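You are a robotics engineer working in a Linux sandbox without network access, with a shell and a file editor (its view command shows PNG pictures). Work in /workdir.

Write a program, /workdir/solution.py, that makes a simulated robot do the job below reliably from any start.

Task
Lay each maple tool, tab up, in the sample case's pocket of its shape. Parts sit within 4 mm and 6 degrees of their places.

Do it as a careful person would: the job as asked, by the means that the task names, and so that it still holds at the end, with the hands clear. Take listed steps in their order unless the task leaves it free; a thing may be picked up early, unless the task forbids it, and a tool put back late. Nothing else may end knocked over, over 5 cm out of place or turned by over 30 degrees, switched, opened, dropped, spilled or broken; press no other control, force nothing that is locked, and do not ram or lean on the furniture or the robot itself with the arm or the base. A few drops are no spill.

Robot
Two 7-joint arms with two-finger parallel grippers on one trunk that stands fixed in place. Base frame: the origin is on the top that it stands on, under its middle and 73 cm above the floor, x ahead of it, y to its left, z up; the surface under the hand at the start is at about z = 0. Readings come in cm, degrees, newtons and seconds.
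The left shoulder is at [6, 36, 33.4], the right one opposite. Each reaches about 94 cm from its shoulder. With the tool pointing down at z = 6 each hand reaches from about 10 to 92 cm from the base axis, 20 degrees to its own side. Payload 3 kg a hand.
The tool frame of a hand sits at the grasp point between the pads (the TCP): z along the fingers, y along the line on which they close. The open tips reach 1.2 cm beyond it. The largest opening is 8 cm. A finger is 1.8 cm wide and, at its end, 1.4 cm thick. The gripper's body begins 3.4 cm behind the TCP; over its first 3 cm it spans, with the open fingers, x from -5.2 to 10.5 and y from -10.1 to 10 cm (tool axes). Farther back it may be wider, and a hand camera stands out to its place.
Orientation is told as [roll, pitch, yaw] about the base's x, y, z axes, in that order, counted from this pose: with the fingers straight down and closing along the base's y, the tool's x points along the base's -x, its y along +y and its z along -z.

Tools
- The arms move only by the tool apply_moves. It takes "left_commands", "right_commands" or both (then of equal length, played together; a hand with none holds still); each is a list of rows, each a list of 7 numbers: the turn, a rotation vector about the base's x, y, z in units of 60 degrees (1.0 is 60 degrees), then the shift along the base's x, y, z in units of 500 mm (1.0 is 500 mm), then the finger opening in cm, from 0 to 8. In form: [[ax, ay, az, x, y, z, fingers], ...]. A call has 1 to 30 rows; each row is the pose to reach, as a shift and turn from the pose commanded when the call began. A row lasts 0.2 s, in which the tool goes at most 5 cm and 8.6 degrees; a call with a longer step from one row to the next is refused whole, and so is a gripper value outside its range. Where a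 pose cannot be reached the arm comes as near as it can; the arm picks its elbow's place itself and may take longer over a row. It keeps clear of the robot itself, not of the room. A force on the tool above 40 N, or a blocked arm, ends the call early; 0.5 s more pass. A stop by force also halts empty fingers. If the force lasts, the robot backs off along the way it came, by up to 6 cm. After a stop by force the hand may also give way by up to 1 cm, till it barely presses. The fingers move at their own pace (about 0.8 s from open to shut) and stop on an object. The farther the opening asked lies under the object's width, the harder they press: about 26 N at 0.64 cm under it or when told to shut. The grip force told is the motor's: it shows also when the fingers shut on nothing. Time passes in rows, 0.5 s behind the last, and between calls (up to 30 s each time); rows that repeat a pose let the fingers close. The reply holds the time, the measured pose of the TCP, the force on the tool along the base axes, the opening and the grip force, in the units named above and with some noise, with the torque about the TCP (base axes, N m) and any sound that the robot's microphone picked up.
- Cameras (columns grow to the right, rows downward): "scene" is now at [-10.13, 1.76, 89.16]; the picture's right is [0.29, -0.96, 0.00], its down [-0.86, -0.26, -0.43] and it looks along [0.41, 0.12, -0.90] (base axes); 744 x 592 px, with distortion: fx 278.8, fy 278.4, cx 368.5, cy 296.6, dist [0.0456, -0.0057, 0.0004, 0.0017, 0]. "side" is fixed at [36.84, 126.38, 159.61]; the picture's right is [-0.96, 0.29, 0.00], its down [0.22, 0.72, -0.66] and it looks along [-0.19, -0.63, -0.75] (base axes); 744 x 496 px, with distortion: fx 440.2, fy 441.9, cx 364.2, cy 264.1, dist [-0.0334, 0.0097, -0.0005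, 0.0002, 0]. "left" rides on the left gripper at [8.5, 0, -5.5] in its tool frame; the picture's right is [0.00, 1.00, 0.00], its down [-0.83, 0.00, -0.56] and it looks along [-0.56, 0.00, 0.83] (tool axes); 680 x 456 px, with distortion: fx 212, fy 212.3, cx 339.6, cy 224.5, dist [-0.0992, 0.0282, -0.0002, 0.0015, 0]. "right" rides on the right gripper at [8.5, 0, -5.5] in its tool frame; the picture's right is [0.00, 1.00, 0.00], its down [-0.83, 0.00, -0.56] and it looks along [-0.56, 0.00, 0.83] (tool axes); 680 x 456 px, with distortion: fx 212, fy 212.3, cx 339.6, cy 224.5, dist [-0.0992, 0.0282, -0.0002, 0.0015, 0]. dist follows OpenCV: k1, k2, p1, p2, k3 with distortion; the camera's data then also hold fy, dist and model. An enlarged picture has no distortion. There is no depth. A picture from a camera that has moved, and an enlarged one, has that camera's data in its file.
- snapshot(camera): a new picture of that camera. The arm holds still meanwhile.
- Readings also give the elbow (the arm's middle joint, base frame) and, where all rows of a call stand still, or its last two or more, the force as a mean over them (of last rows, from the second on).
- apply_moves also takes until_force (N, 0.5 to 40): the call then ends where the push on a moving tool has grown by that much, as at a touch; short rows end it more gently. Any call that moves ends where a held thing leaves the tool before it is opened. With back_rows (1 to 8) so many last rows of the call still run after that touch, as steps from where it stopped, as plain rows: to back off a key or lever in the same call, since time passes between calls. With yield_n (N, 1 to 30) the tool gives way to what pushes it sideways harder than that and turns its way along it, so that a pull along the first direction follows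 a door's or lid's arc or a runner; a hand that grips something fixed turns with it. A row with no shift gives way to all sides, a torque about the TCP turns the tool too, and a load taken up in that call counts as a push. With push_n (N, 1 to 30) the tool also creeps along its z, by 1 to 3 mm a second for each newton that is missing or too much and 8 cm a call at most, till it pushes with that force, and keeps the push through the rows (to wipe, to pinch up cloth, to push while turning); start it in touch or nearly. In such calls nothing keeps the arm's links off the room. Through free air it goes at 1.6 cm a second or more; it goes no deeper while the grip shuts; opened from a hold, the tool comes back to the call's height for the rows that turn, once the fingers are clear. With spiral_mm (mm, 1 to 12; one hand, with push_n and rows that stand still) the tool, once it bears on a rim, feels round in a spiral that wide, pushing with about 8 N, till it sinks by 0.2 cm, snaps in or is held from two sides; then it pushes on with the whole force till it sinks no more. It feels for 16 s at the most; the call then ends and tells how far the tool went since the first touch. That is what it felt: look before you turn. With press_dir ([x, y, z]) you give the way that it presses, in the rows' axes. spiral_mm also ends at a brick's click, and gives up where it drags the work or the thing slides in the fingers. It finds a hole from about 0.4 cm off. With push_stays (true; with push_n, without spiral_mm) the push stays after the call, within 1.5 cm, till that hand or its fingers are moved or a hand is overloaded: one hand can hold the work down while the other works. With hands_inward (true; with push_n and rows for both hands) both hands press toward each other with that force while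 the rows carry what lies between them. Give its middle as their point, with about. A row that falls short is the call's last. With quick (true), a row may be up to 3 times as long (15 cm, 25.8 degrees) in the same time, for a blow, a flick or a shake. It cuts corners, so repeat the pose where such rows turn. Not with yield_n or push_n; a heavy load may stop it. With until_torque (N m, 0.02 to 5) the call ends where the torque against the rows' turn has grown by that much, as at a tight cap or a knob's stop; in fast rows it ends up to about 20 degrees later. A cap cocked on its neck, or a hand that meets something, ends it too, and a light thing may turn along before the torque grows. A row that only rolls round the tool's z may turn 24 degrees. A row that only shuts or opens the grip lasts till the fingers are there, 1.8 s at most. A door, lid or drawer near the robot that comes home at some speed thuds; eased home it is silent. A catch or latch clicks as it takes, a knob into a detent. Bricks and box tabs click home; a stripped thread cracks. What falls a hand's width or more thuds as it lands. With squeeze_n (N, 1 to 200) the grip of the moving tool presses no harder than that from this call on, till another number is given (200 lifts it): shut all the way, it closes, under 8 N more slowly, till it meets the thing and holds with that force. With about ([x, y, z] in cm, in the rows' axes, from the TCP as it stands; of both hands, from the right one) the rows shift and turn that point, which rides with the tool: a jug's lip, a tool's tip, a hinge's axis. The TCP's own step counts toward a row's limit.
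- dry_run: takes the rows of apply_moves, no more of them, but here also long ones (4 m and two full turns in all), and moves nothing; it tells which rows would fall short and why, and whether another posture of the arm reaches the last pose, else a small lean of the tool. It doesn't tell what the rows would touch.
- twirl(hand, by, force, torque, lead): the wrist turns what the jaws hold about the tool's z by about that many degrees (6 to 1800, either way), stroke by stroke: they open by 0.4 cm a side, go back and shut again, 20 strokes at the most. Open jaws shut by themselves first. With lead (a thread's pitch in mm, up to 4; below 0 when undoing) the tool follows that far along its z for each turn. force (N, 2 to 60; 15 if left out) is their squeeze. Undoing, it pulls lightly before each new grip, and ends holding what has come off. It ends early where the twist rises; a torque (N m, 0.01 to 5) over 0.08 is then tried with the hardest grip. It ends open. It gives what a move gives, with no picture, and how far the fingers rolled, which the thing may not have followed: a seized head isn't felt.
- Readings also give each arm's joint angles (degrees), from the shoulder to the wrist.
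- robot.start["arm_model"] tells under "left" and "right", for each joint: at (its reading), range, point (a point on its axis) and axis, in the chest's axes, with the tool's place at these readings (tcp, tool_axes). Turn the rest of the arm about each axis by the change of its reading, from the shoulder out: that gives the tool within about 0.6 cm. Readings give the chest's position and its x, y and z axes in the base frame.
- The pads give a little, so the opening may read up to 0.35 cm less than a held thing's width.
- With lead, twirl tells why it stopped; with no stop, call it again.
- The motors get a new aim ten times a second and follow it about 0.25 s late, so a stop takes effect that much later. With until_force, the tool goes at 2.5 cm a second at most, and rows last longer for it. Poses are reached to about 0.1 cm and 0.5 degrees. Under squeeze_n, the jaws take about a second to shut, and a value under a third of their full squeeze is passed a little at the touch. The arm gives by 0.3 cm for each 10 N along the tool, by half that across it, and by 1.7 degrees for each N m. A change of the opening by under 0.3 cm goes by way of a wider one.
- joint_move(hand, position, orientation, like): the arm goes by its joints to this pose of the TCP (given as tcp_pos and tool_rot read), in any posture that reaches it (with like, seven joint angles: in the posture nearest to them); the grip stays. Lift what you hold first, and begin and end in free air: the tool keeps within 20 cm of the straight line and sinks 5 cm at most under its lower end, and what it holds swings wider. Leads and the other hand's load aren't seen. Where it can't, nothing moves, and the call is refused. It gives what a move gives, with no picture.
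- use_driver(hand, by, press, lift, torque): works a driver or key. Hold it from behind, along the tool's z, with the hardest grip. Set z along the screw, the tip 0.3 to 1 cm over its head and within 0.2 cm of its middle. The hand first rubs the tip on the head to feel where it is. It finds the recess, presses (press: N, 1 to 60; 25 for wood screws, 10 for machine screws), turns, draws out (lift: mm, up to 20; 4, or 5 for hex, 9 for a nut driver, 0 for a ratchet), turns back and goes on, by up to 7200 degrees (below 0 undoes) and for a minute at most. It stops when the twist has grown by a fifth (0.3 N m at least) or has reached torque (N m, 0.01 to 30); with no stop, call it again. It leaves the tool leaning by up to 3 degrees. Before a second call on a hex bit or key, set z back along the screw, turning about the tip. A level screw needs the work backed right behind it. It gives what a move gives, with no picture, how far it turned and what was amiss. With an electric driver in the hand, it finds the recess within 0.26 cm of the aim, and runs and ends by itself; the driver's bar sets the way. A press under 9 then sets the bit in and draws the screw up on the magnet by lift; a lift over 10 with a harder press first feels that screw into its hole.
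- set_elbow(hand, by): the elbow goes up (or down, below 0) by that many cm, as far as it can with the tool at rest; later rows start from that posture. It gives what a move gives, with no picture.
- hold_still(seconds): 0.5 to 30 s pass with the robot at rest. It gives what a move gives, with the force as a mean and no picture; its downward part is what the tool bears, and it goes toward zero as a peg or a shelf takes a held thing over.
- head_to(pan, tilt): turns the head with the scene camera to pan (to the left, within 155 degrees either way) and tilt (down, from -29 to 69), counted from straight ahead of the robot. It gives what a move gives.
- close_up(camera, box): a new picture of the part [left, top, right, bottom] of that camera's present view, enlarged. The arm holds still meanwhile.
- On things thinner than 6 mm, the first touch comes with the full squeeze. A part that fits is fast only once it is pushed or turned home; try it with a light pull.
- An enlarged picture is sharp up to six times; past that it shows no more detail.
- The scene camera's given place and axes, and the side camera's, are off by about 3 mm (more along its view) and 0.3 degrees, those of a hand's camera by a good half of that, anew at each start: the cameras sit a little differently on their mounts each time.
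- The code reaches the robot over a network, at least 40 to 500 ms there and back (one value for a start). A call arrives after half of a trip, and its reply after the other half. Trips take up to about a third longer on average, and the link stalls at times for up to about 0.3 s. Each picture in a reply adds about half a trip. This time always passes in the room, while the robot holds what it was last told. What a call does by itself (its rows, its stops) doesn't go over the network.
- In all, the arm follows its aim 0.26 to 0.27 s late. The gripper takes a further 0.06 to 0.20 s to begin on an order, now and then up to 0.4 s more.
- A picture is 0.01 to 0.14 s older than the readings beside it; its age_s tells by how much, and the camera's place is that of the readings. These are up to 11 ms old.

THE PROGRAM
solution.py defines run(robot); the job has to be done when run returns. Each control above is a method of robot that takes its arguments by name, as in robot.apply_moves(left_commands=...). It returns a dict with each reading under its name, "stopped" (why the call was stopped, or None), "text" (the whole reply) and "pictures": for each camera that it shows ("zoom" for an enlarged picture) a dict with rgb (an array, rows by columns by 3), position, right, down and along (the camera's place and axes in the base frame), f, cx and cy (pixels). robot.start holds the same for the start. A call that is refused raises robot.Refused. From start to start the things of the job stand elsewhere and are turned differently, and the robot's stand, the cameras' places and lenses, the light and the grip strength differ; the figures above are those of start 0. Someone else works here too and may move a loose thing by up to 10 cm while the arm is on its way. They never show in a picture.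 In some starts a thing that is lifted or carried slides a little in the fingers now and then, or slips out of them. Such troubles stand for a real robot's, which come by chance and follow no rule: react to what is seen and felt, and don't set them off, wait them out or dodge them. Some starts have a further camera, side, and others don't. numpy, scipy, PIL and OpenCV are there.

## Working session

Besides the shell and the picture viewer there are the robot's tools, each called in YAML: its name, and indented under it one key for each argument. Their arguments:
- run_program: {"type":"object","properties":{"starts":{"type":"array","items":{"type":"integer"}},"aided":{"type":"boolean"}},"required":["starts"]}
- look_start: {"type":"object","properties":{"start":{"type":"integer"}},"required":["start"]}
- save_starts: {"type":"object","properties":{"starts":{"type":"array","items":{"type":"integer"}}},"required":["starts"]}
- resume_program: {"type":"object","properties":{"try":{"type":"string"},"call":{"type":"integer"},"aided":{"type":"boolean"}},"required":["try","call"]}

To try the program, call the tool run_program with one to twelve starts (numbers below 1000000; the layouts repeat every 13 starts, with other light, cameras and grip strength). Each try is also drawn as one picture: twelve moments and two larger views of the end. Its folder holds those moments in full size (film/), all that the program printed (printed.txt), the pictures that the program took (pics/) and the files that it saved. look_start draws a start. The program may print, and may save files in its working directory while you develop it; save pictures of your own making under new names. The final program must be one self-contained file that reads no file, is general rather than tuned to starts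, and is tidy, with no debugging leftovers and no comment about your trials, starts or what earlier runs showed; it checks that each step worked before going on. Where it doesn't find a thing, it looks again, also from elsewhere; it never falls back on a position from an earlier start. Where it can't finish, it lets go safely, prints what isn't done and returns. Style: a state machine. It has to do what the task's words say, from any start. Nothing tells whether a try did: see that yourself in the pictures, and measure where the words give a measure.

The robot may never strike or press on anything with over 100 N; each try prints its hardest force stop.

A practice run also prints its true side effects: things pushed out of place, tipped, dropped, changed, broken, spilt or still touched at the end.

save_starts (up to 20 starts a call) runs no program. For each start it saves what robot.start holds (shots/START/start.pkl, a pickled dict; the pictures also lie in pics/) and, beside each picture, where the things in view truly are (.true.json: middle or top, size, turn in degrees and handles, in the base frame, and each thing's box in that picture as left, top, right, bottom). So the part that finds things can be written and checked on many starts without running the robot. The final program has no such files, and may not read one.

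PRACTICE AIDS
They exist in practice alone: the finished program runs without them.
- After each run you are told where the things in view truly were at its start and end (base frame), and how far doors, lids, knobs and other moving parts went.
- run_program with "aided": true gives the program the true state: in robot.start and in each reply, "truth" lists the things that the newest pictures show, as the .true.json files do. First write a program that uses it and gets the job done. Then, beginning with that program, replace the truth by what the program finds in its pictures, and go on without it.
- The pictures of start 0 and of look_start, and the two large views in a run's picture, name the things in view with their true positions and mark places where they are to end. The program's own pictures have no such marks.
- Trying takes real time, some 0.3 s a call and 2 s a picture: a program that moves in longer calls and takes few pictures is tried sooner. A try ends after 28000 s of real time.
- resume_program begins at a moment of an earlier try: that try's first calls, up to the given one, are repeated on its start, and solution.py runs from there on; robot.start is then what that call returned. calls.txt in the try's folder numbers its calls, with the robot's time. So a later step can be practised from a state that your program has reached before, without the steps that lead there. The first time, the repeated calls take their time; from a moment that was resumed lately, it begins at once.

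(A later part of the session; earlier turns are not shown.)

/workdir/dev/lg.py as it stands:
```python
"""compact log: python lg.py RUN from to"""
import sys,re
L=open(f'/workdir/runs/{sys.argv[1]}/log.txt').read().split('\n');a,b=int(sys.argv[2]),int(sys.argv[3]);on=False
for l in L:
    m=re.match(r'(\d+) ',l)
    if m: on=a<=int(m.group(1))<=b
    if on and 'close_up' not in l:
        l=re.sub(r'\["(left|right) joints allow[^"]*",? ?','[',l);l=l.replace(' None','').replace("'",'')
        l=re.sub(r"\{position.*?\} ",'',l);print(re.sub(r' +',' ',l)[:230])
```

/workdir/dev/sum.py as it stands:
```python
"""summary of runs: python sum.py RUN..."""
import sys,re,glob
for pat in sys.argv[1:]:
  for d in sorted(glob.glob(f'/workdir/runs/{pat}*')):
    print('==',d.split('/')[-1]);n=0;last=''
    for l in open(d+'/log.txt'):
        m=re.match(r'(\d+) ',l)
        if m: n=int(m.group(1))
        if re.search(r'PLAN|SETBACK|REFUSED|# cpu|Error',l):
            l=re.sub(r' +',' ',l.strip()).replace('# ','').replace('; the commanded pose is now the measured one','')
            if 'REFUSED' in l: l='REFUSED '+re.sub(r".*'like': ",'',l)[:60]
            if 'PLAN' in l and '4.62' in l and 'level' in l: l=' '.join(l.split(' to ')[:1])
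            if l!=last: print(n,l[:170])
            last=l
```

```bash
cd /workdir && python dev/lg.py 014_start14 196 232 | cut -c1-260; python dev/lg.py 014_start14 338 356| cut -c1-260
```

```text
 # fit mallet view 64 ag 0.90 seen 1.00 moved [ 0.15 -0.26 -0. -0. -0. -0.32] err [-0.11 0.05 -0. -0. -0. 0.2 ] tilt 0
 # STATE choose mallet
 # PLAN mallet right w 4.0 gcost 3.8 slant 10 to [ 40.87 -18.99 4.62] [ -92. -0. 7. 170. 31. 18. -147.] level cpu 0.5
 # STATE approach mallet
197 363.7 apply_moves right {rows: 2, last: [0.0, 0.0, 0.0, 0.0, 0.0, 0.0, 5.75]} -> [7.27, -65.02, 8.56] [0.1, -20.0, 121.4] [-77.6, -0.7, -7.3, 163.2, -15.0, 36.5, -192.7] 5.73 [-0.5, -0.1, 1.6] []
198 365.8 joint_move right -> [7.13, -65.24, 7.18] [-0.2, -10.0, 31.0] [-75.3, -0.3, -10.3, 169.7, 31.4, 17.4, -147.1] 5.73 [-0.7, 0.9, -0.6] 
 # fit mallet view 65 ag 1.00 seen 1.00 moved [ 0.07 0.04 -0. -0. 0. -0.19] err [-0.05 0.08 -0. -0. 0. 0.01] tilt 0
 # STATE grasp mallet
dry right {rows: 22, last: [0.19, 0.05, -31.02, 33.66, 45.05, 0.57, 5.75]} every row is in reach
200 367.8 apply_moves right {rows: 1, last: [0.17, 0.1, 0.04, 0.08, 0.06, -1.65, 5.75]} -> [7.23, -65.18, 5.49] [0.2, -10.0, 31.3] [-74.3, 4.6, -8.9, 168.0, 39.6, 15.2, -153.5] 5.73 [0.6, 0.2, -0.6] []
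201 369.6 apply_moves right {rows: 5, last: [-0.17, -0.1, -0.33, -0.02, -0.0, -2.36, 5.75], until_force: 6.0} -> [7.19, -65.16, 3.12] [0.2, -9.9, 30.8] [-76.7, 11.4, -3.7, 164.9, 53.3, 12.4, -164.2] 5.73 [0.8, 0.2, 0.1] []
202 371.8 apply_moves right {rows: 2, last: [0.0, 0.0, 0.0, 0.0, 0.0, 0.0, 0.0]} -> [7.2, -65.15, 3.13] [0.2, -9.9, 30.8] [-76.6, 11.3, -3.8, 165.0, 53.1, 12.5, -163.9] 3.93 [-0.7, -0.9, -0.4] []
 # fit mallet view 66 ag 0.97 seen 0.87 moved [-0.06 0.08 -0. 0. 0. 0.15] err [-0.01 0.06 -0. -0. 0. 0.16] tilt 0
204 374.2 apply_moves right {rows: 4, last: [-0.12, -0.19, 0.17, 0.01, -0.03, 4.0, 0.0]} -> [7.23, -65.16, 7.1] [-0.1, -10.0, 30.9] [-74.1, -0.2, -11.2, 169.7, 31.8, 17.2, -147.1] 0.01 [0.0, -0.9, -0.8] stopped in row 4 (right han
 # SETBACK grasp the right hand was stopped: stopped in row 4 (right hand): the held thing left the tool; the commanded pose is now the measured one
 # STATE recover mallet
 # STATE let_go mallet
205 376.0 apply_moves right {rows: 2, last: [0.0, 0.0, 0.0, 0.0, 0.0, 0.0, 5.75]} -> [7.23, -65.16, 7.09] [-0.1, -10.0, 30.9] [-74.1, -0.2, -11.2, 169.7, 31.8, 17.2, -147.1] 5.71 [0.7, -0.2, 0.2] []
206 snapshot right {} -> 
 # fit mallet view 68 ag 1.00 seen 1.00 moved [ 0.44 0.03 -0. -0. 0. 1.23] err [-0.05 0.08 -0. -0. 0. 0.23] tilt 0
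 # missing [] puzzles []
 # STATE survey 
208 382.2 joint_move right -> [14.27, -82.73, 40.02] [0.2, -0.1, -80.3] [-78.9, -15.1, -1.0, 125.0, -0.1, 70.0, 0.4] 5.71 [0.1, -0.4, -0.3] 
209 snapshot scene {} -> 
 # rim 1736 [ 32.51 -10. -0. ] -90.05 mount [-0. -0. -0. 0. 0. -0.] 0.99
 # rim 362 [ 54.71 -53.31 -0. ] -92.56 mount [ 0. -0. -0. 0. -0. 0.] 0.95
212 snapshot scene {} -> 
 # missing [] puzzles []
 # STATE choose 
 # PLAN mallet right w 4.0 gcost 6.3 slant 40 to [ 40.87 -18.99 4.62] [-79. 10. -22. 155. 41. 54. 12.] level cpu 0.9
 # STATE approach mallet
213 386.3 apply_moves right {rows: 2, last: [0.0, 0.0, 0.0, 0.0, 0.0, 0.0, 5.75]} -> [14.27, -82.73, 39.99] [0.2, -0.1, -80.2] [-78.9, -15.1, -1.0, 125.0, -0.1, 70.0, 0.3] 5.71 [0.1, -0.4, -0.8] []
214 388.2 joint_move right -> [6.78, -65.22, 7.27] [0.0, 40.0, -148.9] [-77.2, 9.9, -23.1, 154.8, 41.3, 54.1, 11.7] 5.71 [0.0, 0.6, -0.6] 
 # fit mallet view 73 ag 0.97 seen 0.86 moved [ 0.02 -0.06 -0. 0. -0. -0.07] err [-0.03 0.02 -0. 0. -0. 0.16] tilt 0
 # STATE grasp mallet
dry right {rows: 22, last: [-0.0, 0.0, 328.85, 33.8, 45.03, 0.6, 5.75]} every row is in reach
216 389.9 apply_moves right {rows: 1, last: [0.0, -0.0, 0.06, 0.06, -0.14, -1.62, 5.75]} -> [6.84, -65.48, 5.59] [0.0, 39.9, -148.6] [-77.4, 13.9, -22.1, 153.3, 44.2, 53.1, 9.0] 5.71 [1.1, 0.7, 1.2] []
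217 391.7 apply_moves right {rows: 5, last: [0.05, -0.09, -0.24, 0.0, 0.12, -2.34, 5.75], until_force: 6.0} -> [6.91, -65.33, 3.31] [0.0, 39.9, -149.1] [-77.9, 18.6, -20.6, 152.1, 48.5, 51.5, 5.4] 5.71 [-0.6, -0.4, -0.3] []
218 393.3 apply_moves right {rows: 2, last: [0.0, 0.0, 0.0, 0.0, 0.0, 0.0, 0.0]} -> [6.92, -65.32, 3.3] [-0.1, 39.9, -149.1] [-77.8, 18.6, -20.6, 152.1, 48.5, 51.4, 5.4] 3.92 [0.5, 0.6, -0.6] []
 # fit mallet view 74 ag 0.97 seen 0.87 moved [ 0.02 -0.01 -0. -0. -0. 0.24] err [-0.01 0.01 -0. -0. -0. 0.4 ] tilt 0
220 395.3 apply_moves right {rows: 4, last: [-0.01, -0.13, 0.19, -0.08, -0.04, 3.95, 0.0]} -> [6.87, -65.35, 7.21] [0.3, 40.2, -148.4] [-76.7, 10.4, -23.5, 154.5, 41.7, 54.4, 11.1] 3.92 [0.2, -0.8, -0.1] []
 # STATE carry mallet
221 399.7 apply_moves right {rows: 18, last: [-0.16, 0.3, 90.57, 12.15, -0.54, 5.46, 0.0]} -> [19.02, -65.96, 12.67] [-0.1, 40.1, -58.4] [-55.3, 8.8, -8.9, 141.6, -3.0, 69.7, -4.2] 3.92 [0.5, 0.5, -1.5] []
222 403.2 apply_moves right {rows: 17, last: [0.06, -0.13, 95.24, 14.26, -0.27, 0.0, 0.0]} -> [29.19, -66.06, 12.74] [0.3, 40.0, 10.8] [-41.2, 8.9, 0.9, 142.2, -34.5, 61.8, -25.4] 0.0 [-0.1, 0.1, 1.4] stopped in row 14 (right hand
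 # SETBACK carry the right hand was stopped: stopped in row 14 (right hand): the held thing left the tool; the commanded pose is now the measured one
 # STATE recover mallet
 # STATE let_go mallet
223 405.0 apply_moves right {rows: 2, last: [0.0, 0.0, 0.0, 0.0, 0.0, 0.0, 5.75]} -> [29.18, -66.07, 12.73] [0.3, 40.0, 10.8] [-41.2, 8.9, 0.9, 142.2, -34.5, 61.8, -25.3] 5.71 [0.0, 0.3, 0.9] []
224 407.4 apply_moves right {rows: 4, last: [0.0, 0.0, 0.0, 0.0, 0.0, 4.0, 5.75], until_force: 6.0} -> [29.24, -66.07, 16.64] [0.2, 40.0, 10.8] [-40.8, 3.3, 1.1, 142.2, -32.5, 66.6, -28.5] 5.71 [1.3, 0.3, -0.1] []
225 snapshot right {} -> 
 # fit mallet view 76 ag 1.00 seen 1.00 moved [ 0.07 0.03 0. 0. -0. 2.58] err [ 0.14 -0. 0. 0. -0. 0.58] tilt 0
 # missing [] puzzles []
 # STATE survey 
227 411.3 joint_move right -> [14.14, -82.82, 39.99] [0.1, 0.1, -80.0] [-77.5, -14.9, -2.4, 124.9, -0.5, 70.1, 0.3] 5.71 [0.6, 0.0, -0.7] 
228 snapshot scene {} -> 
 # rim 1736 [ 32.51 -10. -0. ] -90.05 mount [-0. -0. -0. 0. 0. -0.] 0.99
 # rim 362 [ 54.71 -53.31 -0. ] -92.56 mount [ 0. -0. -0. 0. -0. -0.] 0.95
231 snapshot scene {} -> 
 # missing [] puzzles []
 # STATE choose 
 # PLAN mallet right w 4.0 gcost 3.0 slant 0 to [ 40.87 -18.99 4.62] [-118. 12. 51. 161. -40. 15. -196.] level cpu 0.5
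 # STATE approach mallet
232 415.0 apply_moves right {rows: 2, last: [0.0, 0.0, 0.0, 0.0, 0.0, 0.0, 5.75]} -> [14.25, -82.73, 39.98] [0.1, 0.1, -80.0] [-77.4, -15.0, -2.4, 125.0, -0.5, 70.1, 0.5] 5.71 [0.1, -0.5, -0.3] []
 # fit tape measure view 104 ag 1.00 seen 1.00 moved [-0.11 -0.01 0. -0. -0. 0.39] err [ 0.09 -0.01 0. -0. -0. -0.87] tilt 0
 # STATE grasp tape measure
dry left {rows: 22, last: [-0.15, -0.02, -133.73, 16.42, -38.79, 0.63, 4.4]} every row is in reach
339 600.9 apply_moves left {rows: 1, last: [-0.03, -0.12, 0.45, -0.08, -0.02, -1.6, 4.4]} -> [18.71, 29.1, 5.56] [-0.1, 50.2, -45.8] [36.9, 9.4, -0.9, 166.3, -8.9, 54.4, -1.1] 4.38 [-0.3, 0.0, -0.1] []
340 602.7 apply_moves left {rows: 5, last: [-0.1, -0.19, -0.15, -0.04, -0.0, -2.36, 4.4], until_force: 6.0} -> [18.68, 29.11, 3.29] [0.4, 49.8, -45.4] [36.9, 15.0, -1.0, 165.2, -9.8, 49.6, 0.1] 4.38 [0.4, -0.2, 0.4] []
341 604.3 apply_moves left {rows: 2, last: [0.0, 0.0, 0.0, 0.0, 0.0, 0.0, 0.0]} -> [18.68, 29.11, 3.29] [0.5, 49.8, -45.4] [36.9, 15.0, -1.0, 165.2, -9.8, 49.6, 0.1] 2.72 [-0.4, -0.8, -0.6] []
 # fit tape measure view 105 ag 0.93 seen 0.54 moved [ 0.02 0.04 0. -0. -0. -0.57] err [ 0. 0.04 0. -0. -0. -1.44] tilt 0
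343 606.3 apply_moves left {rows: 4, last: [-0.08, 0.37, -0.09, -0.01, -0.01, 3.91, 0.0]} -> [18.7, 29.15, 7.12] [-0.1, 49.9, -45.9] [36.6, 5.0, -0.5, 167.3, -8.7, 57.5, -1.7] 2.72 [0.5, -0.6, -1.2] []
 # STATE carry tape measure
344 609.5 apply_moves left {rows: 18, last: [0.12, -0.05, -69.67, 7.05, -15.3, 5.5, 0.0]} -> [23.29, 19.58, 12.67] [0.1, 50.1, -80.7] [46.0, 2.1, 10.9, 154.8, -19.4, 71.8, -9.2] 0.0 [-0.3, -0.2, 1.2] stopped in row 13 (left hand):
 # SETBACK carry the left hand was stopped: stopped in row 13 (left hand): the held thing left the tool; the commanded pose is now the measured one
 # STATE recover tape measure
 # STATE let_go tape measure
345 611.1 apply_moves left {rows: 2, last: [0.0, 0.0, 0.0, 0.0, 0.0, 0.0, 4.4]} -> [23.36, 19.63, 12.62] [0.0, 50.1, -80.4] [45.8, 2.2, 10.8, 154.8, -19.3, 71.8, -9.2] 4.43 [-0.1, -0.6, 0.0] []
346 613.5 apply_moves left {rows: 4, last: [0.0, 0.0, 0.0, 0.0, 0.0, 4.0, 4.4], until_force: 6.0} -> [23.3, 19.68, 16.7] [0.0, 50.1, -80.4] [46.1, -5.2, 11.3, 154.9, -17.2, 78.2, -12.4] 4.43 [-1.1, -0.2, 0.0] []
347 snapshot left {} -> 
 # fit tape measure view 107 ag 1.00 seen 1.00 moved [-0.05 0.05 0. -0. 0. 0.6 ] err [-0.06 -0.17 0. -0. 0. 0.6 ] tilt 0
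 # missing [] puzzles []
 # STATE survey 
349 618.1 joint_move left -> [38.8, 33.18, 21.74] [5.1, 33.4, -24.1] [4.2, -8.5, 7.3, 145.0, -11.4, 75.4, -8.5] 4.43 [0.5, 0.5, -0.3] 
350 620.4 joint_move left -> [38.93, 60.6, 29.63] [4.5, 16.6, 28.5] [-36.2, -11.6, 2.1, 134.9, -6.0, 72.9, -3.9] 4.43 [0.1, -0.1, 0.3] 
351 623.3 joint_move left -> [14.35, 82.78, 39.95] [0.1, 0.0, 79.9] [-77.2, -15.0, -2.4, 125.0, -0.8, 70.0, 0.6] 4.43 [-0.1, 0.6, 0.2] 
352 snapshot scene {} -> 
 # rim 1736 [ 32.51 -10. 0.01] -90.05 mount [-0. 0. 0. -0. -0. 0.] 0.91
 # rim 362 [ 54.71 -53.31 -0. ] -92.55 mount [ 0. -0. -0. 0. -0. -0.] 0.95
355 snapshot scene {} -> 
 # missing [] puzzles []
 # STATE choose 
 # PLAN tape measure right w 2.6 gcost 3.8 slant 10 to [ 35.51 -10.03 4.62] [ 74. 32. 1. 118. 17. 24. -61.] level cpu 0.7
 # STATE approach tape measure
356 628.4 apply_moves right {rows: 2, last: [0.0, 0.0, 0.0, 0.0, 0.0, 0.0, 4.4]} -> [14.25, -82.74, 40.01] [0.0, 0.1, -79.8] [-77.5, -15.0, -2.3, 125.0, -0.6, 70.1, 0.3] 4.43 [0.8, 0.1, 0.0] []
```

```bash
cd /workdir && python dev/lg.py 014_start18 82 106 | cut -c1-240; python dev/lg.py 014_start18 465 500| cut -c1-240; grep -h "left the tool" runs/014*/log.txt | grep -v SETBACK | sed 's/.*->//' | cut -c1-500
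```

```text
82 148.5 apply_moves left {rows: 6, last: [0.1, -0.02, -0.05, 0.12, 0.09, -2.55, 5.75], until_force: 6.0} -> [33.87, -32.49, 2.9] [-0.1, 10.0, -11.6] [44.8, 68.1, 34.5, 64.7, -27.6, 61.6, 64.9] 5.78 [-0.3, 0.9, 1.0] []
83 150.0 apply_moves left {rows: 2, last: [0.0, 0.0, 0.0, 0.0, 0.0, 0.0, 0.0]} -> [33.94, -32.52, 2.9] [-0.1, 10.0, -11.6] [44.8, 68.1, 34.4, 64.6, -27.5, 61.6, 64.8] 3.93 [-0.5, 0.5, 0.0] []
 # fit stubby driver view 34 ag 0.91 seen 0.90 moved [ 0.03 0.01 -0. 0. -0. 0.03] err [ 0.07 -0.01 -0. 0. -0. -0.61] tilt 0
85 151.8 apply_moves left {rows: 4, last: [0.1, -0.02, -0.05, -0.09, 0.02, 4.23, 0.0]} -> [33.88, -32.43, 7.18] [0.3, 10.0, -11.5] [44.0, 63.5, 35.3, 66.7, -26.2, 64.5, 65.2] 3.93 [0.4, -0.5, 0.0] []
 # STATE carry stubby driver
86 156.1 apply_moves left {rows: 18, last: [-0.29, 0.05, 3.99, -0.42, 18.12, 5.69, 0.0]} -> [33.39, -14.34, 12.81] [0.2, 10.2, -7.7] [16.4, 33.0, 45.1, 116.6, -20.5, 47.8, 65.1] 3.93 [0.4, -0.2, 0.2] []
 # drift [-0.8 0.7 1.1 -0.3 -1. 0.7 0.6] elbow 0.4
87 159.6 apply_moves left {rows: 18, last: [-0.21, -0.19, 7.71, -0.7, 21.76, -0.26, 0.0]} -> [32.92, 0.98, 13.05] [-0.2, 9.6, -2.2] [-7.7, 11.5, 56.7, 144.4, -4.2, 35.7, 50.4] 0.0 [0.8, 0.2, -0.5] stopped in row 14 (left hand): th
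 # SETBACK carry the left hand was stopped: stopped in row 14 (left hand): the held thing left the tool; the commanded pose is now the measured one
 # STATE recover stubby driver
 # STATE let_go stubby driver
88 161.1 apply_moves left {rows: 2, last: [0.0, 0.0, 0.0, 0.0, 0.0, 0.0, 5.75]} -> [32.93, 0.96, 13.0] [-0.3, 9.6, -2.2] [-7.6, 11.6, 56.6, 144.4, -4.3, 35.7, 50.4] 5.78 [-0.1, 0.2, -0.7] []
89 163.4 apply_moves left {rows: 4, last: [0.0, 0.0, 0.0, 0.0, 0.0, 4.0, 5.75], until_force: 6.0} -> [32.84, 1.0, 16.96] [-0.3, 9.6, -2.3] [-11.4, 1.4, 61.9, 143.8, 9.1, 42.1, 41.2] 5.78 [0.1, -0.3, -0.3] []
90 snapshot left {} -> 
 # missing [stubby driver] puzzles [array([33.2, -5.9, 5.8])]
 # STATE survey 
92 166.0 joint_move left -> [31.94, -12.07, 35.19] [-19.0, -12.5, 15.8] [-6.8, -26.5, 66.9, 133.1, 27.1, 38.5, 57.5] 5.78 [0.7, -0.1, 0.1] 
93 167.9 joint_move left -> [56.61, 42.15, 41.4] [-8.7, -11.9, 46.2] [-41.4, -20.3, 31.5, 129.0, 13.1, 54.4, 28.7] 5.78 [0.4, 0.4, -0.4] 
94 170.6 joint_move left -> [14.35, 82.82, 39.96] [-0.1, 0.2, 79.9] [-77.2, -14.8, -2.5, 124.7, -0.6, 70.2, 0.5] 5.78 [0.9, -0.8, -0.7] 
95 snapshot scene {} -> 
 # rim 1736 [27.51 -5. 0. ] -90.02 mount [ 0. 0. 0. -0. 0. -0.] 0.98
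 # rim 362 [ 52.11 -48.18 -0. ] -90.84 mount [ 0. -0. -0. 0. -0. 0.] 0.92
98 snapshot scene {} -> 
 # missing [stubby driver] puzzles [array([33.3, -5.9, 5.8])]
 # STATE choose 
 # STATE examine 
100 176.0 joint_move right -> [49.56, -53.16, 39.62] [-4.2, -8.0, -31.6] [-34.1, -20.7, 13.1, 132.4, -1.0, 60.7, 10.8] 8.02 [0.0, -0.3, 0.5] 
101 178.9 joint_move right -> [43.32, -8.96, 37.67] [-9.4, -15.7, 17.7] [8.0, -26.3, 29.8, 139.4, -1.6, 51.9, 20.9] 8.02 [-0.1, 0.1, -0.5] 
102 180.0 joint_move right -> [34.87, -5.43, 26.62] [-10.7, -3.9, 32.2] [15.3, -20.6, 34.9, 148.1, 0.3, 48.3, 16.5] 8.02 [-1.2, 0.0, 0.9] 
104 184.1 joint_move right -> [26.02, -4.05, 23.65] [12.3, 9.5, 162.9] [56.3, -15.8, 6.1, 149.6, -11.6, 57.2, -92.5] 8.02 [0.1, -1.0, -0.2] 
 # fit stubby driver view 43 FREE ag 0.97 seen 1.00 moved [ 0.1 0.07 0.36 -0.97 -1.52 2.76] err [ 0. -0. 0.31 -0.93 -1.54 0.26] tilt 0
 # STATE choose 
 # PLAN stubby driver right w 4.0 gcost 3.0 slant 0 to [32.61 4.82 4.62] [ 51. 1. -1. 154. -4. 25. 59.] level cpu 0.3
 # STATE approach stubby driver
106 186.8 apply_moves right {rows: 2, last: [0.0, 0.0, 0.0, 0.0, 0.0, 0.0, 5.75]} -> [26.02, -4.06, 23.64] [12.3, 9.5, 162.8] [56.3, -15.8, 6.1, 149.6, -11.6, 57.2, -92.5] 5.78 [0.1, -0.6, 0.1] []
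465 871.6 apply_moves right {rows: 1, last: [-0.07, -0.11, 0.06, 0.2, -0.12, -1.6, 2.6]} -> [19.21, -53.5, 5.71] [-0.1, 30.1, -72.2] [-59.4, 3.0, 2.9, 167.4, 11.9, 39.4, 4.4] 2.66 [-0.3, -0.2, -0.4] []
466 873.3 apply_moves right {rows: 5, last: [-0.07, -0.11, 0.06, -0.13, 0.0, -2.45, 2.6], until_force: 6.0} -> [19.05, -53.51, 3.27] [-0.1, 30.1, -72.2] [-59.3, 9.3, 2.8, 166.4, 13.1, 34.1, 3.0] 2.66 [0.4, 0.7, 1.2] []
467 874.6 apply_moves right {rows: 2, last: [0.0, 0.0, 0.0, 0.0, 0.0, 0.0, 0.0]} -> [19.04, -53.5, 3.27] [0.4, 29.9, -72.0] [-59.6, 9.2, 3.0, 166.6, 13.7, 33.9, 2.2] 0.76 [-0.3, -0.2, 0.4] []
 # fit angle key view 116 ag 0.95 seen 0.85 moved [ 0.03 0.03 -0. 0. 0. -0.04] err [ 0.04 -0.01 -0. -0. 0. -0.12] tilt 1
469 876.4 apply_moves right {rows: 4, last: [-0.01, 0.36, 0.11, 0.04, 0.0, 3.99, 0.0]} -> [19.14, -53.58, 7.24] [-0.1, 30.0, -71.7] [-59.0, -1.0, 2.1, 168.0, 10.8, 42.7, 4.9] 0.76 [0.0, -0.6, 0.2] []
 # STATE carry angle key
470 880.8 apply_moves right {rows: 18, last: [0.04, -0.08, 23.7, 2.33, 5.77, 20.58, 0.0]} -> [21.31, -47.77, 27.83] [-0.3, 29.8, -48.4] [-50.0, -43.5, 8.7, 162.8, 7.3, 90.4, 1.2] 0.76 [-0.3, 0.3, 1.4] []
471 884.9 apply_moves right {rows: 18, last: [0.32, 0.15, 73.51, 7.84, 16.85, -0.01, 0.0]} -> [28.2, -32.84, 27.73] [-0.1, 30.3, 16.4] [-18.0, -39.7, 27.9, 158.0, 8.9, 88.2, -19.5] 0.0 [0.3, -0.5, -1.0] stopped in row 18 (right ha
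 # SETBACK carry the right hand was stopped: stopped in row 18 (right hand): the held thing left the tool; the commanded pose is now the measured one
 # STATE recover angle key
 # STATE let_go angle key
472 886.3 apply_moves right {rows: 2, last: [0.0, 0.0, 0.0, 0.0, 0.0, 0.0, 2.6]} -> [28.2, -32.84, 27.73] [-0.1, 30.3, 16.4] [-18.0, -39.7, 27.9, 158.0, 8.9, 88.2, -19.5] 2.59 [-0.5, 0.1, -0.1] []
473 888.6 apply_moves right {rows: 4, last: [0.0, 0.0, 0.0, 0.0, 0.0, 4.0, 2.6], until_force: 6.0} -> [28.23, -32.83, 31.83] [-0.1, 30.3, 16.4] [-17.6, -42.3, 25.6, 153.6, 7.5, 95.1, -20.2] 2.59 [-0.1, 1.1, -0.9] []
474 snapshot right {} -> 
 # missing [angle key] puzzles [array([ 24.6, -47.3, 0. ])]
 # STATE survey 
476 892.0 joint_move right -> [34.59, -56.02, 36.6] [-0.3, 14.1, -29.0] [-48.1, -28.4, 12.2, 139.2, 3.3, 82.6, -9.9] 2.59 [-0.5, 1.8, 0.0] 
477 894.5 joint_move right -> [14.35, -82.72, 39.99] [0.1, -0.2, -79.9] [-76.9, -15.2, -2.8, 125.3, -0.7, 69.7, 0.6] 2.59 [0.0, 0.3, 0.0] 
478 snapshot scene {} -> 
 # rim 1736 [27.47 -4.99 0.01] -90.11 mount [ 0. 0. 0. -0. -0. 0.] 0.83
 # rim 362 [ 52.11 -48.18 -0. ] -90.84 mount [ 0. -0. -0. 0. -0. 0.] 0.92
481 snapshot scene {} -> 
 # missing [angle key] puzzles [array([ 24.6, -47.3, 0. ])]
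 # STATE choose 
 # STATE examine 
482 899.3 joint_move right -> [37.02, -57.56, 19.0] [-8.1, 28.0, -51.8] [-42.8, 0.8, 8.0, 138.1, -0.1, 70.2, 15.0] 2.59 [-0.2, 0.8, -0.2] 
484 904.0 joint_move right -> [25.74, -59.42, 11.17] [53.4, 13.3, -3.1] [-63.2, 16.0, 2.2, 138.9, 18.0, 77.9, -63.5] 2.59 [0.3, -1.0, -0.1] 
486 909.9 joint_move right -> [23.66, -61.2, 13.37] [-46.7, -4.6, -156.4] [-54.8, 9.8, -2.3, 140.3, 4.0, 76.7, 98.5] 2.59 [1.4, 0.4, 0.0] 
488 914.0 joint_move right -> [31.0, -55.92, 12.62] [-12.9, 38.3, -54.4] [-42.0, 8.0, 4.5, 142.7, -2.8, 69.4, 14.6] 2.59 [0.6, 0.0, 0.2] 
489 916.9 joint_move right -> [37.11, -48.1, 12.13] [30.9, 14.0, 62.7] [-28.9, 6.2, 10.9, 145.3, -9.2, 62.0, -69.8] 2.59 [-0.4, 0.3, 0.4] 
 # STATE choose 
 # STATE search 
491 920.1 joint_move right -> [44.9, -34.81, 28.13] [2.2, -23.3, 114.7] [-7.3, -15.7, 0.9, 142.5, 20.2, 69.0, -131.6] 2.59 [-0.2, 0.4, -0.4] 
492 snapshot right {} -> 
 # missing [angle key] puzzles [array([ 24. , -47.1, 0. ])]
 # STATE choose 
 # STATE examine 
494 923.6 joint_move right -> [34.19, -48.34, 14.14] [31.1, -2.1, 76.4] [-19.0, -1.8, -3.2, 151.2, -3.2, 61.8, -96.9] 2.59 [0.2, -0.5, 0.1] 
496 928.8 joint_move right -> [33.39, -51.82, 17.34] [-24.3, 23.8, -50.0] [-22.6, -5.0, -1.0, 149.1, -12.9, 67.9, 29.5] 2.59 [0.4, 0.1, 0.4] 
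498 931.8 joint_move right -> [19.86, -59.93, 12.12] [5.5, 52.1, -107.4] [-49.0, 7.4, -27.9, 150.8, 32.9, 72.8, 7.2] 2.59 [-0.2, 0.4, 0.6] 
500 935.1 joint_move right -> [29.52, -45.66, 15.76] [-9.9, 37.7, -68.5] [-18.4, -9.0, -13.3, 157.7, 12.3, 68.1, 25.9] 2.59 [-0.5, 0.5, 0.5] 
 [7.23, -65.16, 7.1] [-0.1, -10.0, 30.9] [-74.1, -0.2, -11.2, 169.7, 31.8, 17.2, -147.1] 0.01 [0.0, -0.9, -0.8] stopped in row 4 (right hand): the held thing left the tool; the commanded pose is now the measured one ["right joints allow a turn about the tool's z of: [260.0, -60.0]", 'stopped in row 4 (right hand): the held thing left the tool; the commanded pose is now the measured one']
 [29.19, -66.06, 12.74] [0.3, 40.0, 10.8] [-41.2, 8.9, 0.9, 142.2, -34.5, 61.8, -25.4] 0.0 [-0.1, 0.1, 1.4] stopped in row 14 (right hand): the held thing left the tool; the commanded pose is now the measured one ["right joints allow a turn about the tool's z of: [140.0, -180.0]", 'heard: thud', 'stopped in row 14 (right hand): the held thing left the tool; the commanded pose is now the measured one']
 [23.29, 19.58, 12.67] [0.1, 50.1, -80.7] [46.0, 2.1, 10.9, 154.8, -19.4, 71.8, -9.2] 0.0 [-0.3, -0.2, 1.2] stopped in row 13 (left hand): the held thing left the tool; the commanded pose is now the measured one ["left joints allow a turn about the tool's z of: [200.0, -120.0]", 'heard: thud', 'stopped in row 13 (left hand): the held thing left the tool; the commanded pose is now the measured one']
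 [32.92, 0.98, 13.05] [-0.2, 9.6, -2.2] [-7.7, 11.5, 56.7, 144.4, -4.2, 35.7, 50.4] 0.0 [0.8, 0.2, -0.5] stopped in row 14 (left hand): the held thing left the tool; the commanded pose is now the measured one ["left joints allow a turn about the tool's z of: [300.0, -70.0]", 'stopped in row 14 (left hand): the held thing left the tool; the commanded pose is now the measured one']
 [28.2, -32.84, 27.73] [-0.1, 30.3, 16.4] [-18.0, -39.7, 27.9, 158.0, 8.9, 88.2, -19.5] 0.0 [0.3, -0.5, -1.0] stopped in row 18 (right hand): the held thing left the tool; the commanded pose is now the measured one ["right joints allow a turn about the tool's z of: [150.0, -270.0]", 'heard: thud', 'stopped in row 18 (right hand): the held thing left the tool; the commanded pose is now the measured one']
```

```bash
cd /workdir && python dev/sum.py 014_start16 014_start20 014_start21 014_start23
```

```text
== 014_start16
65 PLAN stubby driver left w 4.0 gcost 3.8 slant 10
88 PLAN mallet left w 4.0 gcost 7.2 slant 50 to [ 9.97 59.65 0. ] [ 56. 4. 4. 169. 31. 56. 5.] JOINTS cpu 5.4
102 SETBACK set_down the mallet has left the fingers
111 PLAN mallet left w 4.0 gcost 7.2 slant 50
130 PLAN open spanner left w 4.0 gcost 3.8 slant 10 to [ 21.98 -18.52 0. ] [ 52. 32. 39. 126. -28. 43. 25.] level cpu 1.9
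146 PLAN open spanner left w 4.0 gcost 3.8 slant 10
167 PLAN ring spanner left w 0.8 gcost 0.8 slant 10
196 PLAN ring spanner right w 0.8 gcost 0.0 slant 0
224 PLAN pliers right w 3.1 gcost 3.0 slant 0
245 PLAN tape measure left w 0.8 gcost 2.6 slant 10
268 PLAN magnifier right w 0.8 gcost 0.0 slant 0
291 PLAN plumb bob left w 0.8 gcost 0.0 slant 0
318 PLAN clamp left w 3.5 gcost 3.0 slant 0
343 PLAN dusting brush left w 0.8 gcost 0.0 slant 0
362 PLAN pocket level left w 0.8 gcost 5.9 slant 50 to [40.43 47.63 0. ] [ -1. 25. -2. 130. 83. 49. 32.] level cpu 1.8
369 PLAN pocket level left w 0.8 gcost 4.2 slant 50 to [42.11 42.59 0. ] [ -2. 26. -1. 130. 83. 49. 31.] level cpu 2.5
383 PLAN pocket level left w 0.8 gcost 0.0 slant 0
404 PLAN angle key left w 0.8 gcost 2.5 slant 30
428 PLAN try square left w 0.8 gcost 2.5 slant 30
462 cpu 57.78871433
== 014_start20
65 PLAN stubby driver right w 4.0 gcost 3.8 slant 10
86 PLAN mallet left w 4.0 gcost 6.3 slant 40
111 PLAN open spanner right w 4.0 gcost 3.8 slant 10
135 PLAN ring spanner left w 0.8 gcost 1.7 slant 20
161 PLAN pliers left w 0.8 gcost 0.0 slant 0
183 PLAN tape measure right w 0.8 gcost 13.0 slant 38 to [ 26.96 -12.3 0. ] [ 108. 30. -20. 124. 126. 19. -148.] level cpu 7.2
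205 PLAN tape measure right w 0.8 gcost 0.0 slant 0
224 PLAN magnifier left w 0.8 gcost 0.0 slant 0 to [ 32.89 -10.68 0. ] [ 45. 32. 0. 116. 0. 32. 93.] level cpu 1.1
247 PLAN magnifier right w 0.8 gcost 1.7 slant 20
271 PLAN plumb bob left w 2.9 gcost 5.5 slant 30
294 PLAN clamp left w 4.5 gcost 5.8 slant 15 to [31.13 60.11 0. ] [-68. 35. 48. 139. -31. 20. -64.] level cpu 6.7
307 SETBACK grasp the fingers did not get hold of the clamp
317 PLAN clamp left w 4.5 gcost 7.8 slant 17 to [27.79 59.87 0. ] [-72. 36. 51. 140. -32. 21. -69.] level cpu 6.6
327 SETBACK grasp the fingers did not get hold of the clamp
337 PLAN dusting brush right w 0.8 gcost 0.0 slant 0
362 PLAN clamp left w 4.5 gcost 9.4 slant 46 to [44.11 67.13 0. ] [ -9. 23. -11. 137. 82. 50. 30.] level cpu 7.3
374 SETBACK grasp the fingers did not get hold of the clamp
384 PLAN clamp left w 4.5 gcost 10.5 slant 47 to [26.35 60.81 0. ] [-65. 32. 45. 139. 62. 29. 39.] level cpu 7.4
393 SETBACK grasp the fingers did not get hold of the clamp
402 PLAN clamp left w 3.5 gcost 13.3 slant 60 to [38.04 72.27 0. ] [-22. 47. 9. 95. 25. 91. 28.] level cpu 8.0
417 PLAN clamp left w 3.5 gcost 4.7 slant 20
436 PLAN pocket level left w 0.8 gcost 0.8 slant 10
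456 PLAN angle key right w 0.8 gcost 3.3 slant 40
507 SETBACK seat the angle key does not go into its pocket
508 PLAN angle key right w 0.8 gcost 3.3 slant 40 to [ 39.04 -16.69 0. ] [ 80. 50. -20. 78. -129. -33. -58.] level cpu 0.9
514 PLAN angle key right w 0.8 gcost 4.2 slant 30
570 SETBACK seat the angle key does not go into its pocket
571 PLAN angle key right w 0.8 gcost 4.2 slant 30 to [41.3 -9.86 0. ] [ 42. 37. 29. 114. -34. 8. 5.] level cpu 0.4
577 PLAN angle key left w 0.8 gcost 4.2 slant 50
606 PLAN try square left w 4.0 gcost 3.8 slant 10
636 cpu 106.981001182
== 014_start21
77 PLAN stubby driver right w 4.0 gcost 3.0 slant 0
95 PLAN mallet left w 0.8 gcost 4.2 slant 50 to [31.46 50.34 0. ] [-17. 10. -3. 159. -14. 61. -4.] level cpu 0.5
107 PLAN mallet left w 0.8 gcost 3.3 slant 40 to [22.08 55.57 0. ] [-21. 9. -5. 156. -21. 54. -10.] level cpu 0.6
121 PLAN mallet left w 4.0 gcost 6.3 slant 40
143 PLAN open spanner right w 0.8 gcost 6.1 slant 11 to [ 40.15 -53.16 0. ] [ 86. 10. 3. 163. 152. -19. 15.] JOINTS cpu 12.3
146 REFUSED [-83.9, -53.9, -7.2, 118.9, -21.0, 36.2, -31.8]} it found no
160 REFUSED [-3.6, 10.4, -11.1, 157.4, 64.3, 2.4, -65.0]} it found no wa
160 SETBACK carry the right arm found no way to [ 41. -53. 8.]
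216 PLAN open spanner left w 4.0 gcost 3.8 slant 10
240 PLAN ring spanner right w 0.8 gcost 0.0 slant 0
267 PLAN pliers left w 0.8 gcost 0.0 slant 0
294 PLAN tape measure left w 2.6 gcost 8.9 slant 50
313 PLAN magnifier right w 3.2 gcost 6.3 slant 40
338 PLAN plumb bob right w 0.8 gcost 1.8 slant 0
358 PLAN clamp right w 3.5 gcost 3.0 slant 0
379 PLAN dusting brush left w 0.8 gcost 2.6 slant 10
408 PLAN pocket level right w 0.8 gcost 7.2 slant 3
423 SETBACK grasp the fingers did not get hold of the pocket level
777 PLAN angle key right w 3.4 gcost 7.2 slant 50 to [ 30.92 -51.23 0. ] [ 13. 5. -2. 167. -14. 57. -3.] level cpu 0.6
796 PLAN angle key right w 0.8 gcost 0.8 slant 10
817 PLAN try square left w 0.8 gcost 0.0 slant 0
852 cpu 163.478557247
== 014_start23
72 PLAN stubby driver left w 4.0 gcost 6.3 slant 40 to [ 7.74 67.67 0. ] [159. 47. -54. 123. 6. 52. -58.] JOINTS cpu 23.7
76 REFUSED [86.5, -39.9, -36.5, 25.3, 2.5, 61.0, -87.3]} it found no wa
88 SETBACK carry the left arm found no way to [ 6. 66. 7.]
105 PLAN stubby driver left w 4.0 gcost 6.3 slant 40 to [18.18 74.14 0. ] [159. 47. -54. 123. 6. 52. -59.] JOINTS cpu 31.1
111 REFUSED [145.8, 5.6, 36.5, 39.9, 49.3, 48.4, 12.1]} it found no way 
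134 PLAN stubby driver left w 4.0 gcost 3.8 slant 10
160 PLAN mallet left w 4.0 gcost 6.3 slant 40 to [16.2 70.41 0. ] [-47. 2. 5. 166. 23. 50. 7.] level cpu 0.4
175 PLAN mallet left w 4.0 gcost 3.0 slant 0
195 PLAN open spanner left w 4.0 gcost 3.0 slant 0 to [ 12.73 -13.17 0. ] [ 78. 9. 0. 158. 0. 13. -107.] level cpu 1.5
212 PLAN open spanner left w 4.0 gcost 3.8 slant 10
234 PLAN ring spanner left w 0.8 gcost 4.2 slant 50
238 REFUSED [-93.2, 6.1, -29.0, 166.7, 35.2, 58.2, 2.9]} it found no way
238 SETBACK approach the left arm found no way to [ 2. 53. 7.]
245 PLAN ring spanner left w 0.8 gcost 4.2 slant 50
246 REFUSED [-93.2, 6.1, -29.0, 166.7, 35.2, 58.2, 2.9]} it found no way
246 SETBACK approach the left arm found no way to [ 2. 53. 7.]
253 PLAN ring spanner left w 0.8 gcost 4.2 slant 50 to [ 8.18 71.54 0. ] [-120. 5. -3. 167. 32. 57. 5.] level cpu 1.9
254 REFUSED [-120.2, 5.2, -3.2, 167.0, 32.3, 56.7, 5.2]} it found no way
254 SETBACK approach the left arm found no way to [ 2. 53. 7.]
261 PLAN ring spanner left w 4.0 gcost 6.3 slant 40 to [11.4 73.3 0. ] [-87. 0. -3. 169. -18. 50. -5.] level cpu 2.1
275 PLAN ring spanner left w 0.8 gcost 0.0 slant 0 to [12.72 71.54 0. ] [-82. 8. -0. 159. -0. 12. 67.] level cpu 3.1
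291 PLAN ring spanner left w 4.0 gcost 4.7 slant 20
315 PLAN pliers left w 0.8 gcost 0.0 slant 0
336 PLAN tape measure left w 0.8 gcost 2.5 slant 30
359 PLAN magnifier right w 0.8 gcost 1.7 slant 20
403 PLAN plumb bob left w 0.8 gcost 0.8 slant 10
421 PLAN clamp left w 3.5 gcost 4.7 slant 20
446 PLAN dusting brush right w 0.8 gcost 0.0 slant 0
472 PLAN pocket level left w 0.8 gcost 0.8 slant 10
496 PLAN angle key right w 0.8 gcost 4.2 slant 30
514 SETBACK seat the right hand fell short by 0.5 cm and 0 degrees
515 SETBACK take_back the right hand fell short by 0.5 cm and 0 degrees
533 PLAN angle key right w 0.8 gcost 4.2 slant 50
646 PLAN angle key right w 0.8 gcost 5.9 slant 50
663 PLAN angle key right w 0.8 gcost 4.2 slant 50
729 PLAN try square left w 0.8 gcost 0.0 slant 0
768 PLAN pliers right w 0.8 gcost 0.0 slant 0
823 cpu 188.45641516
```

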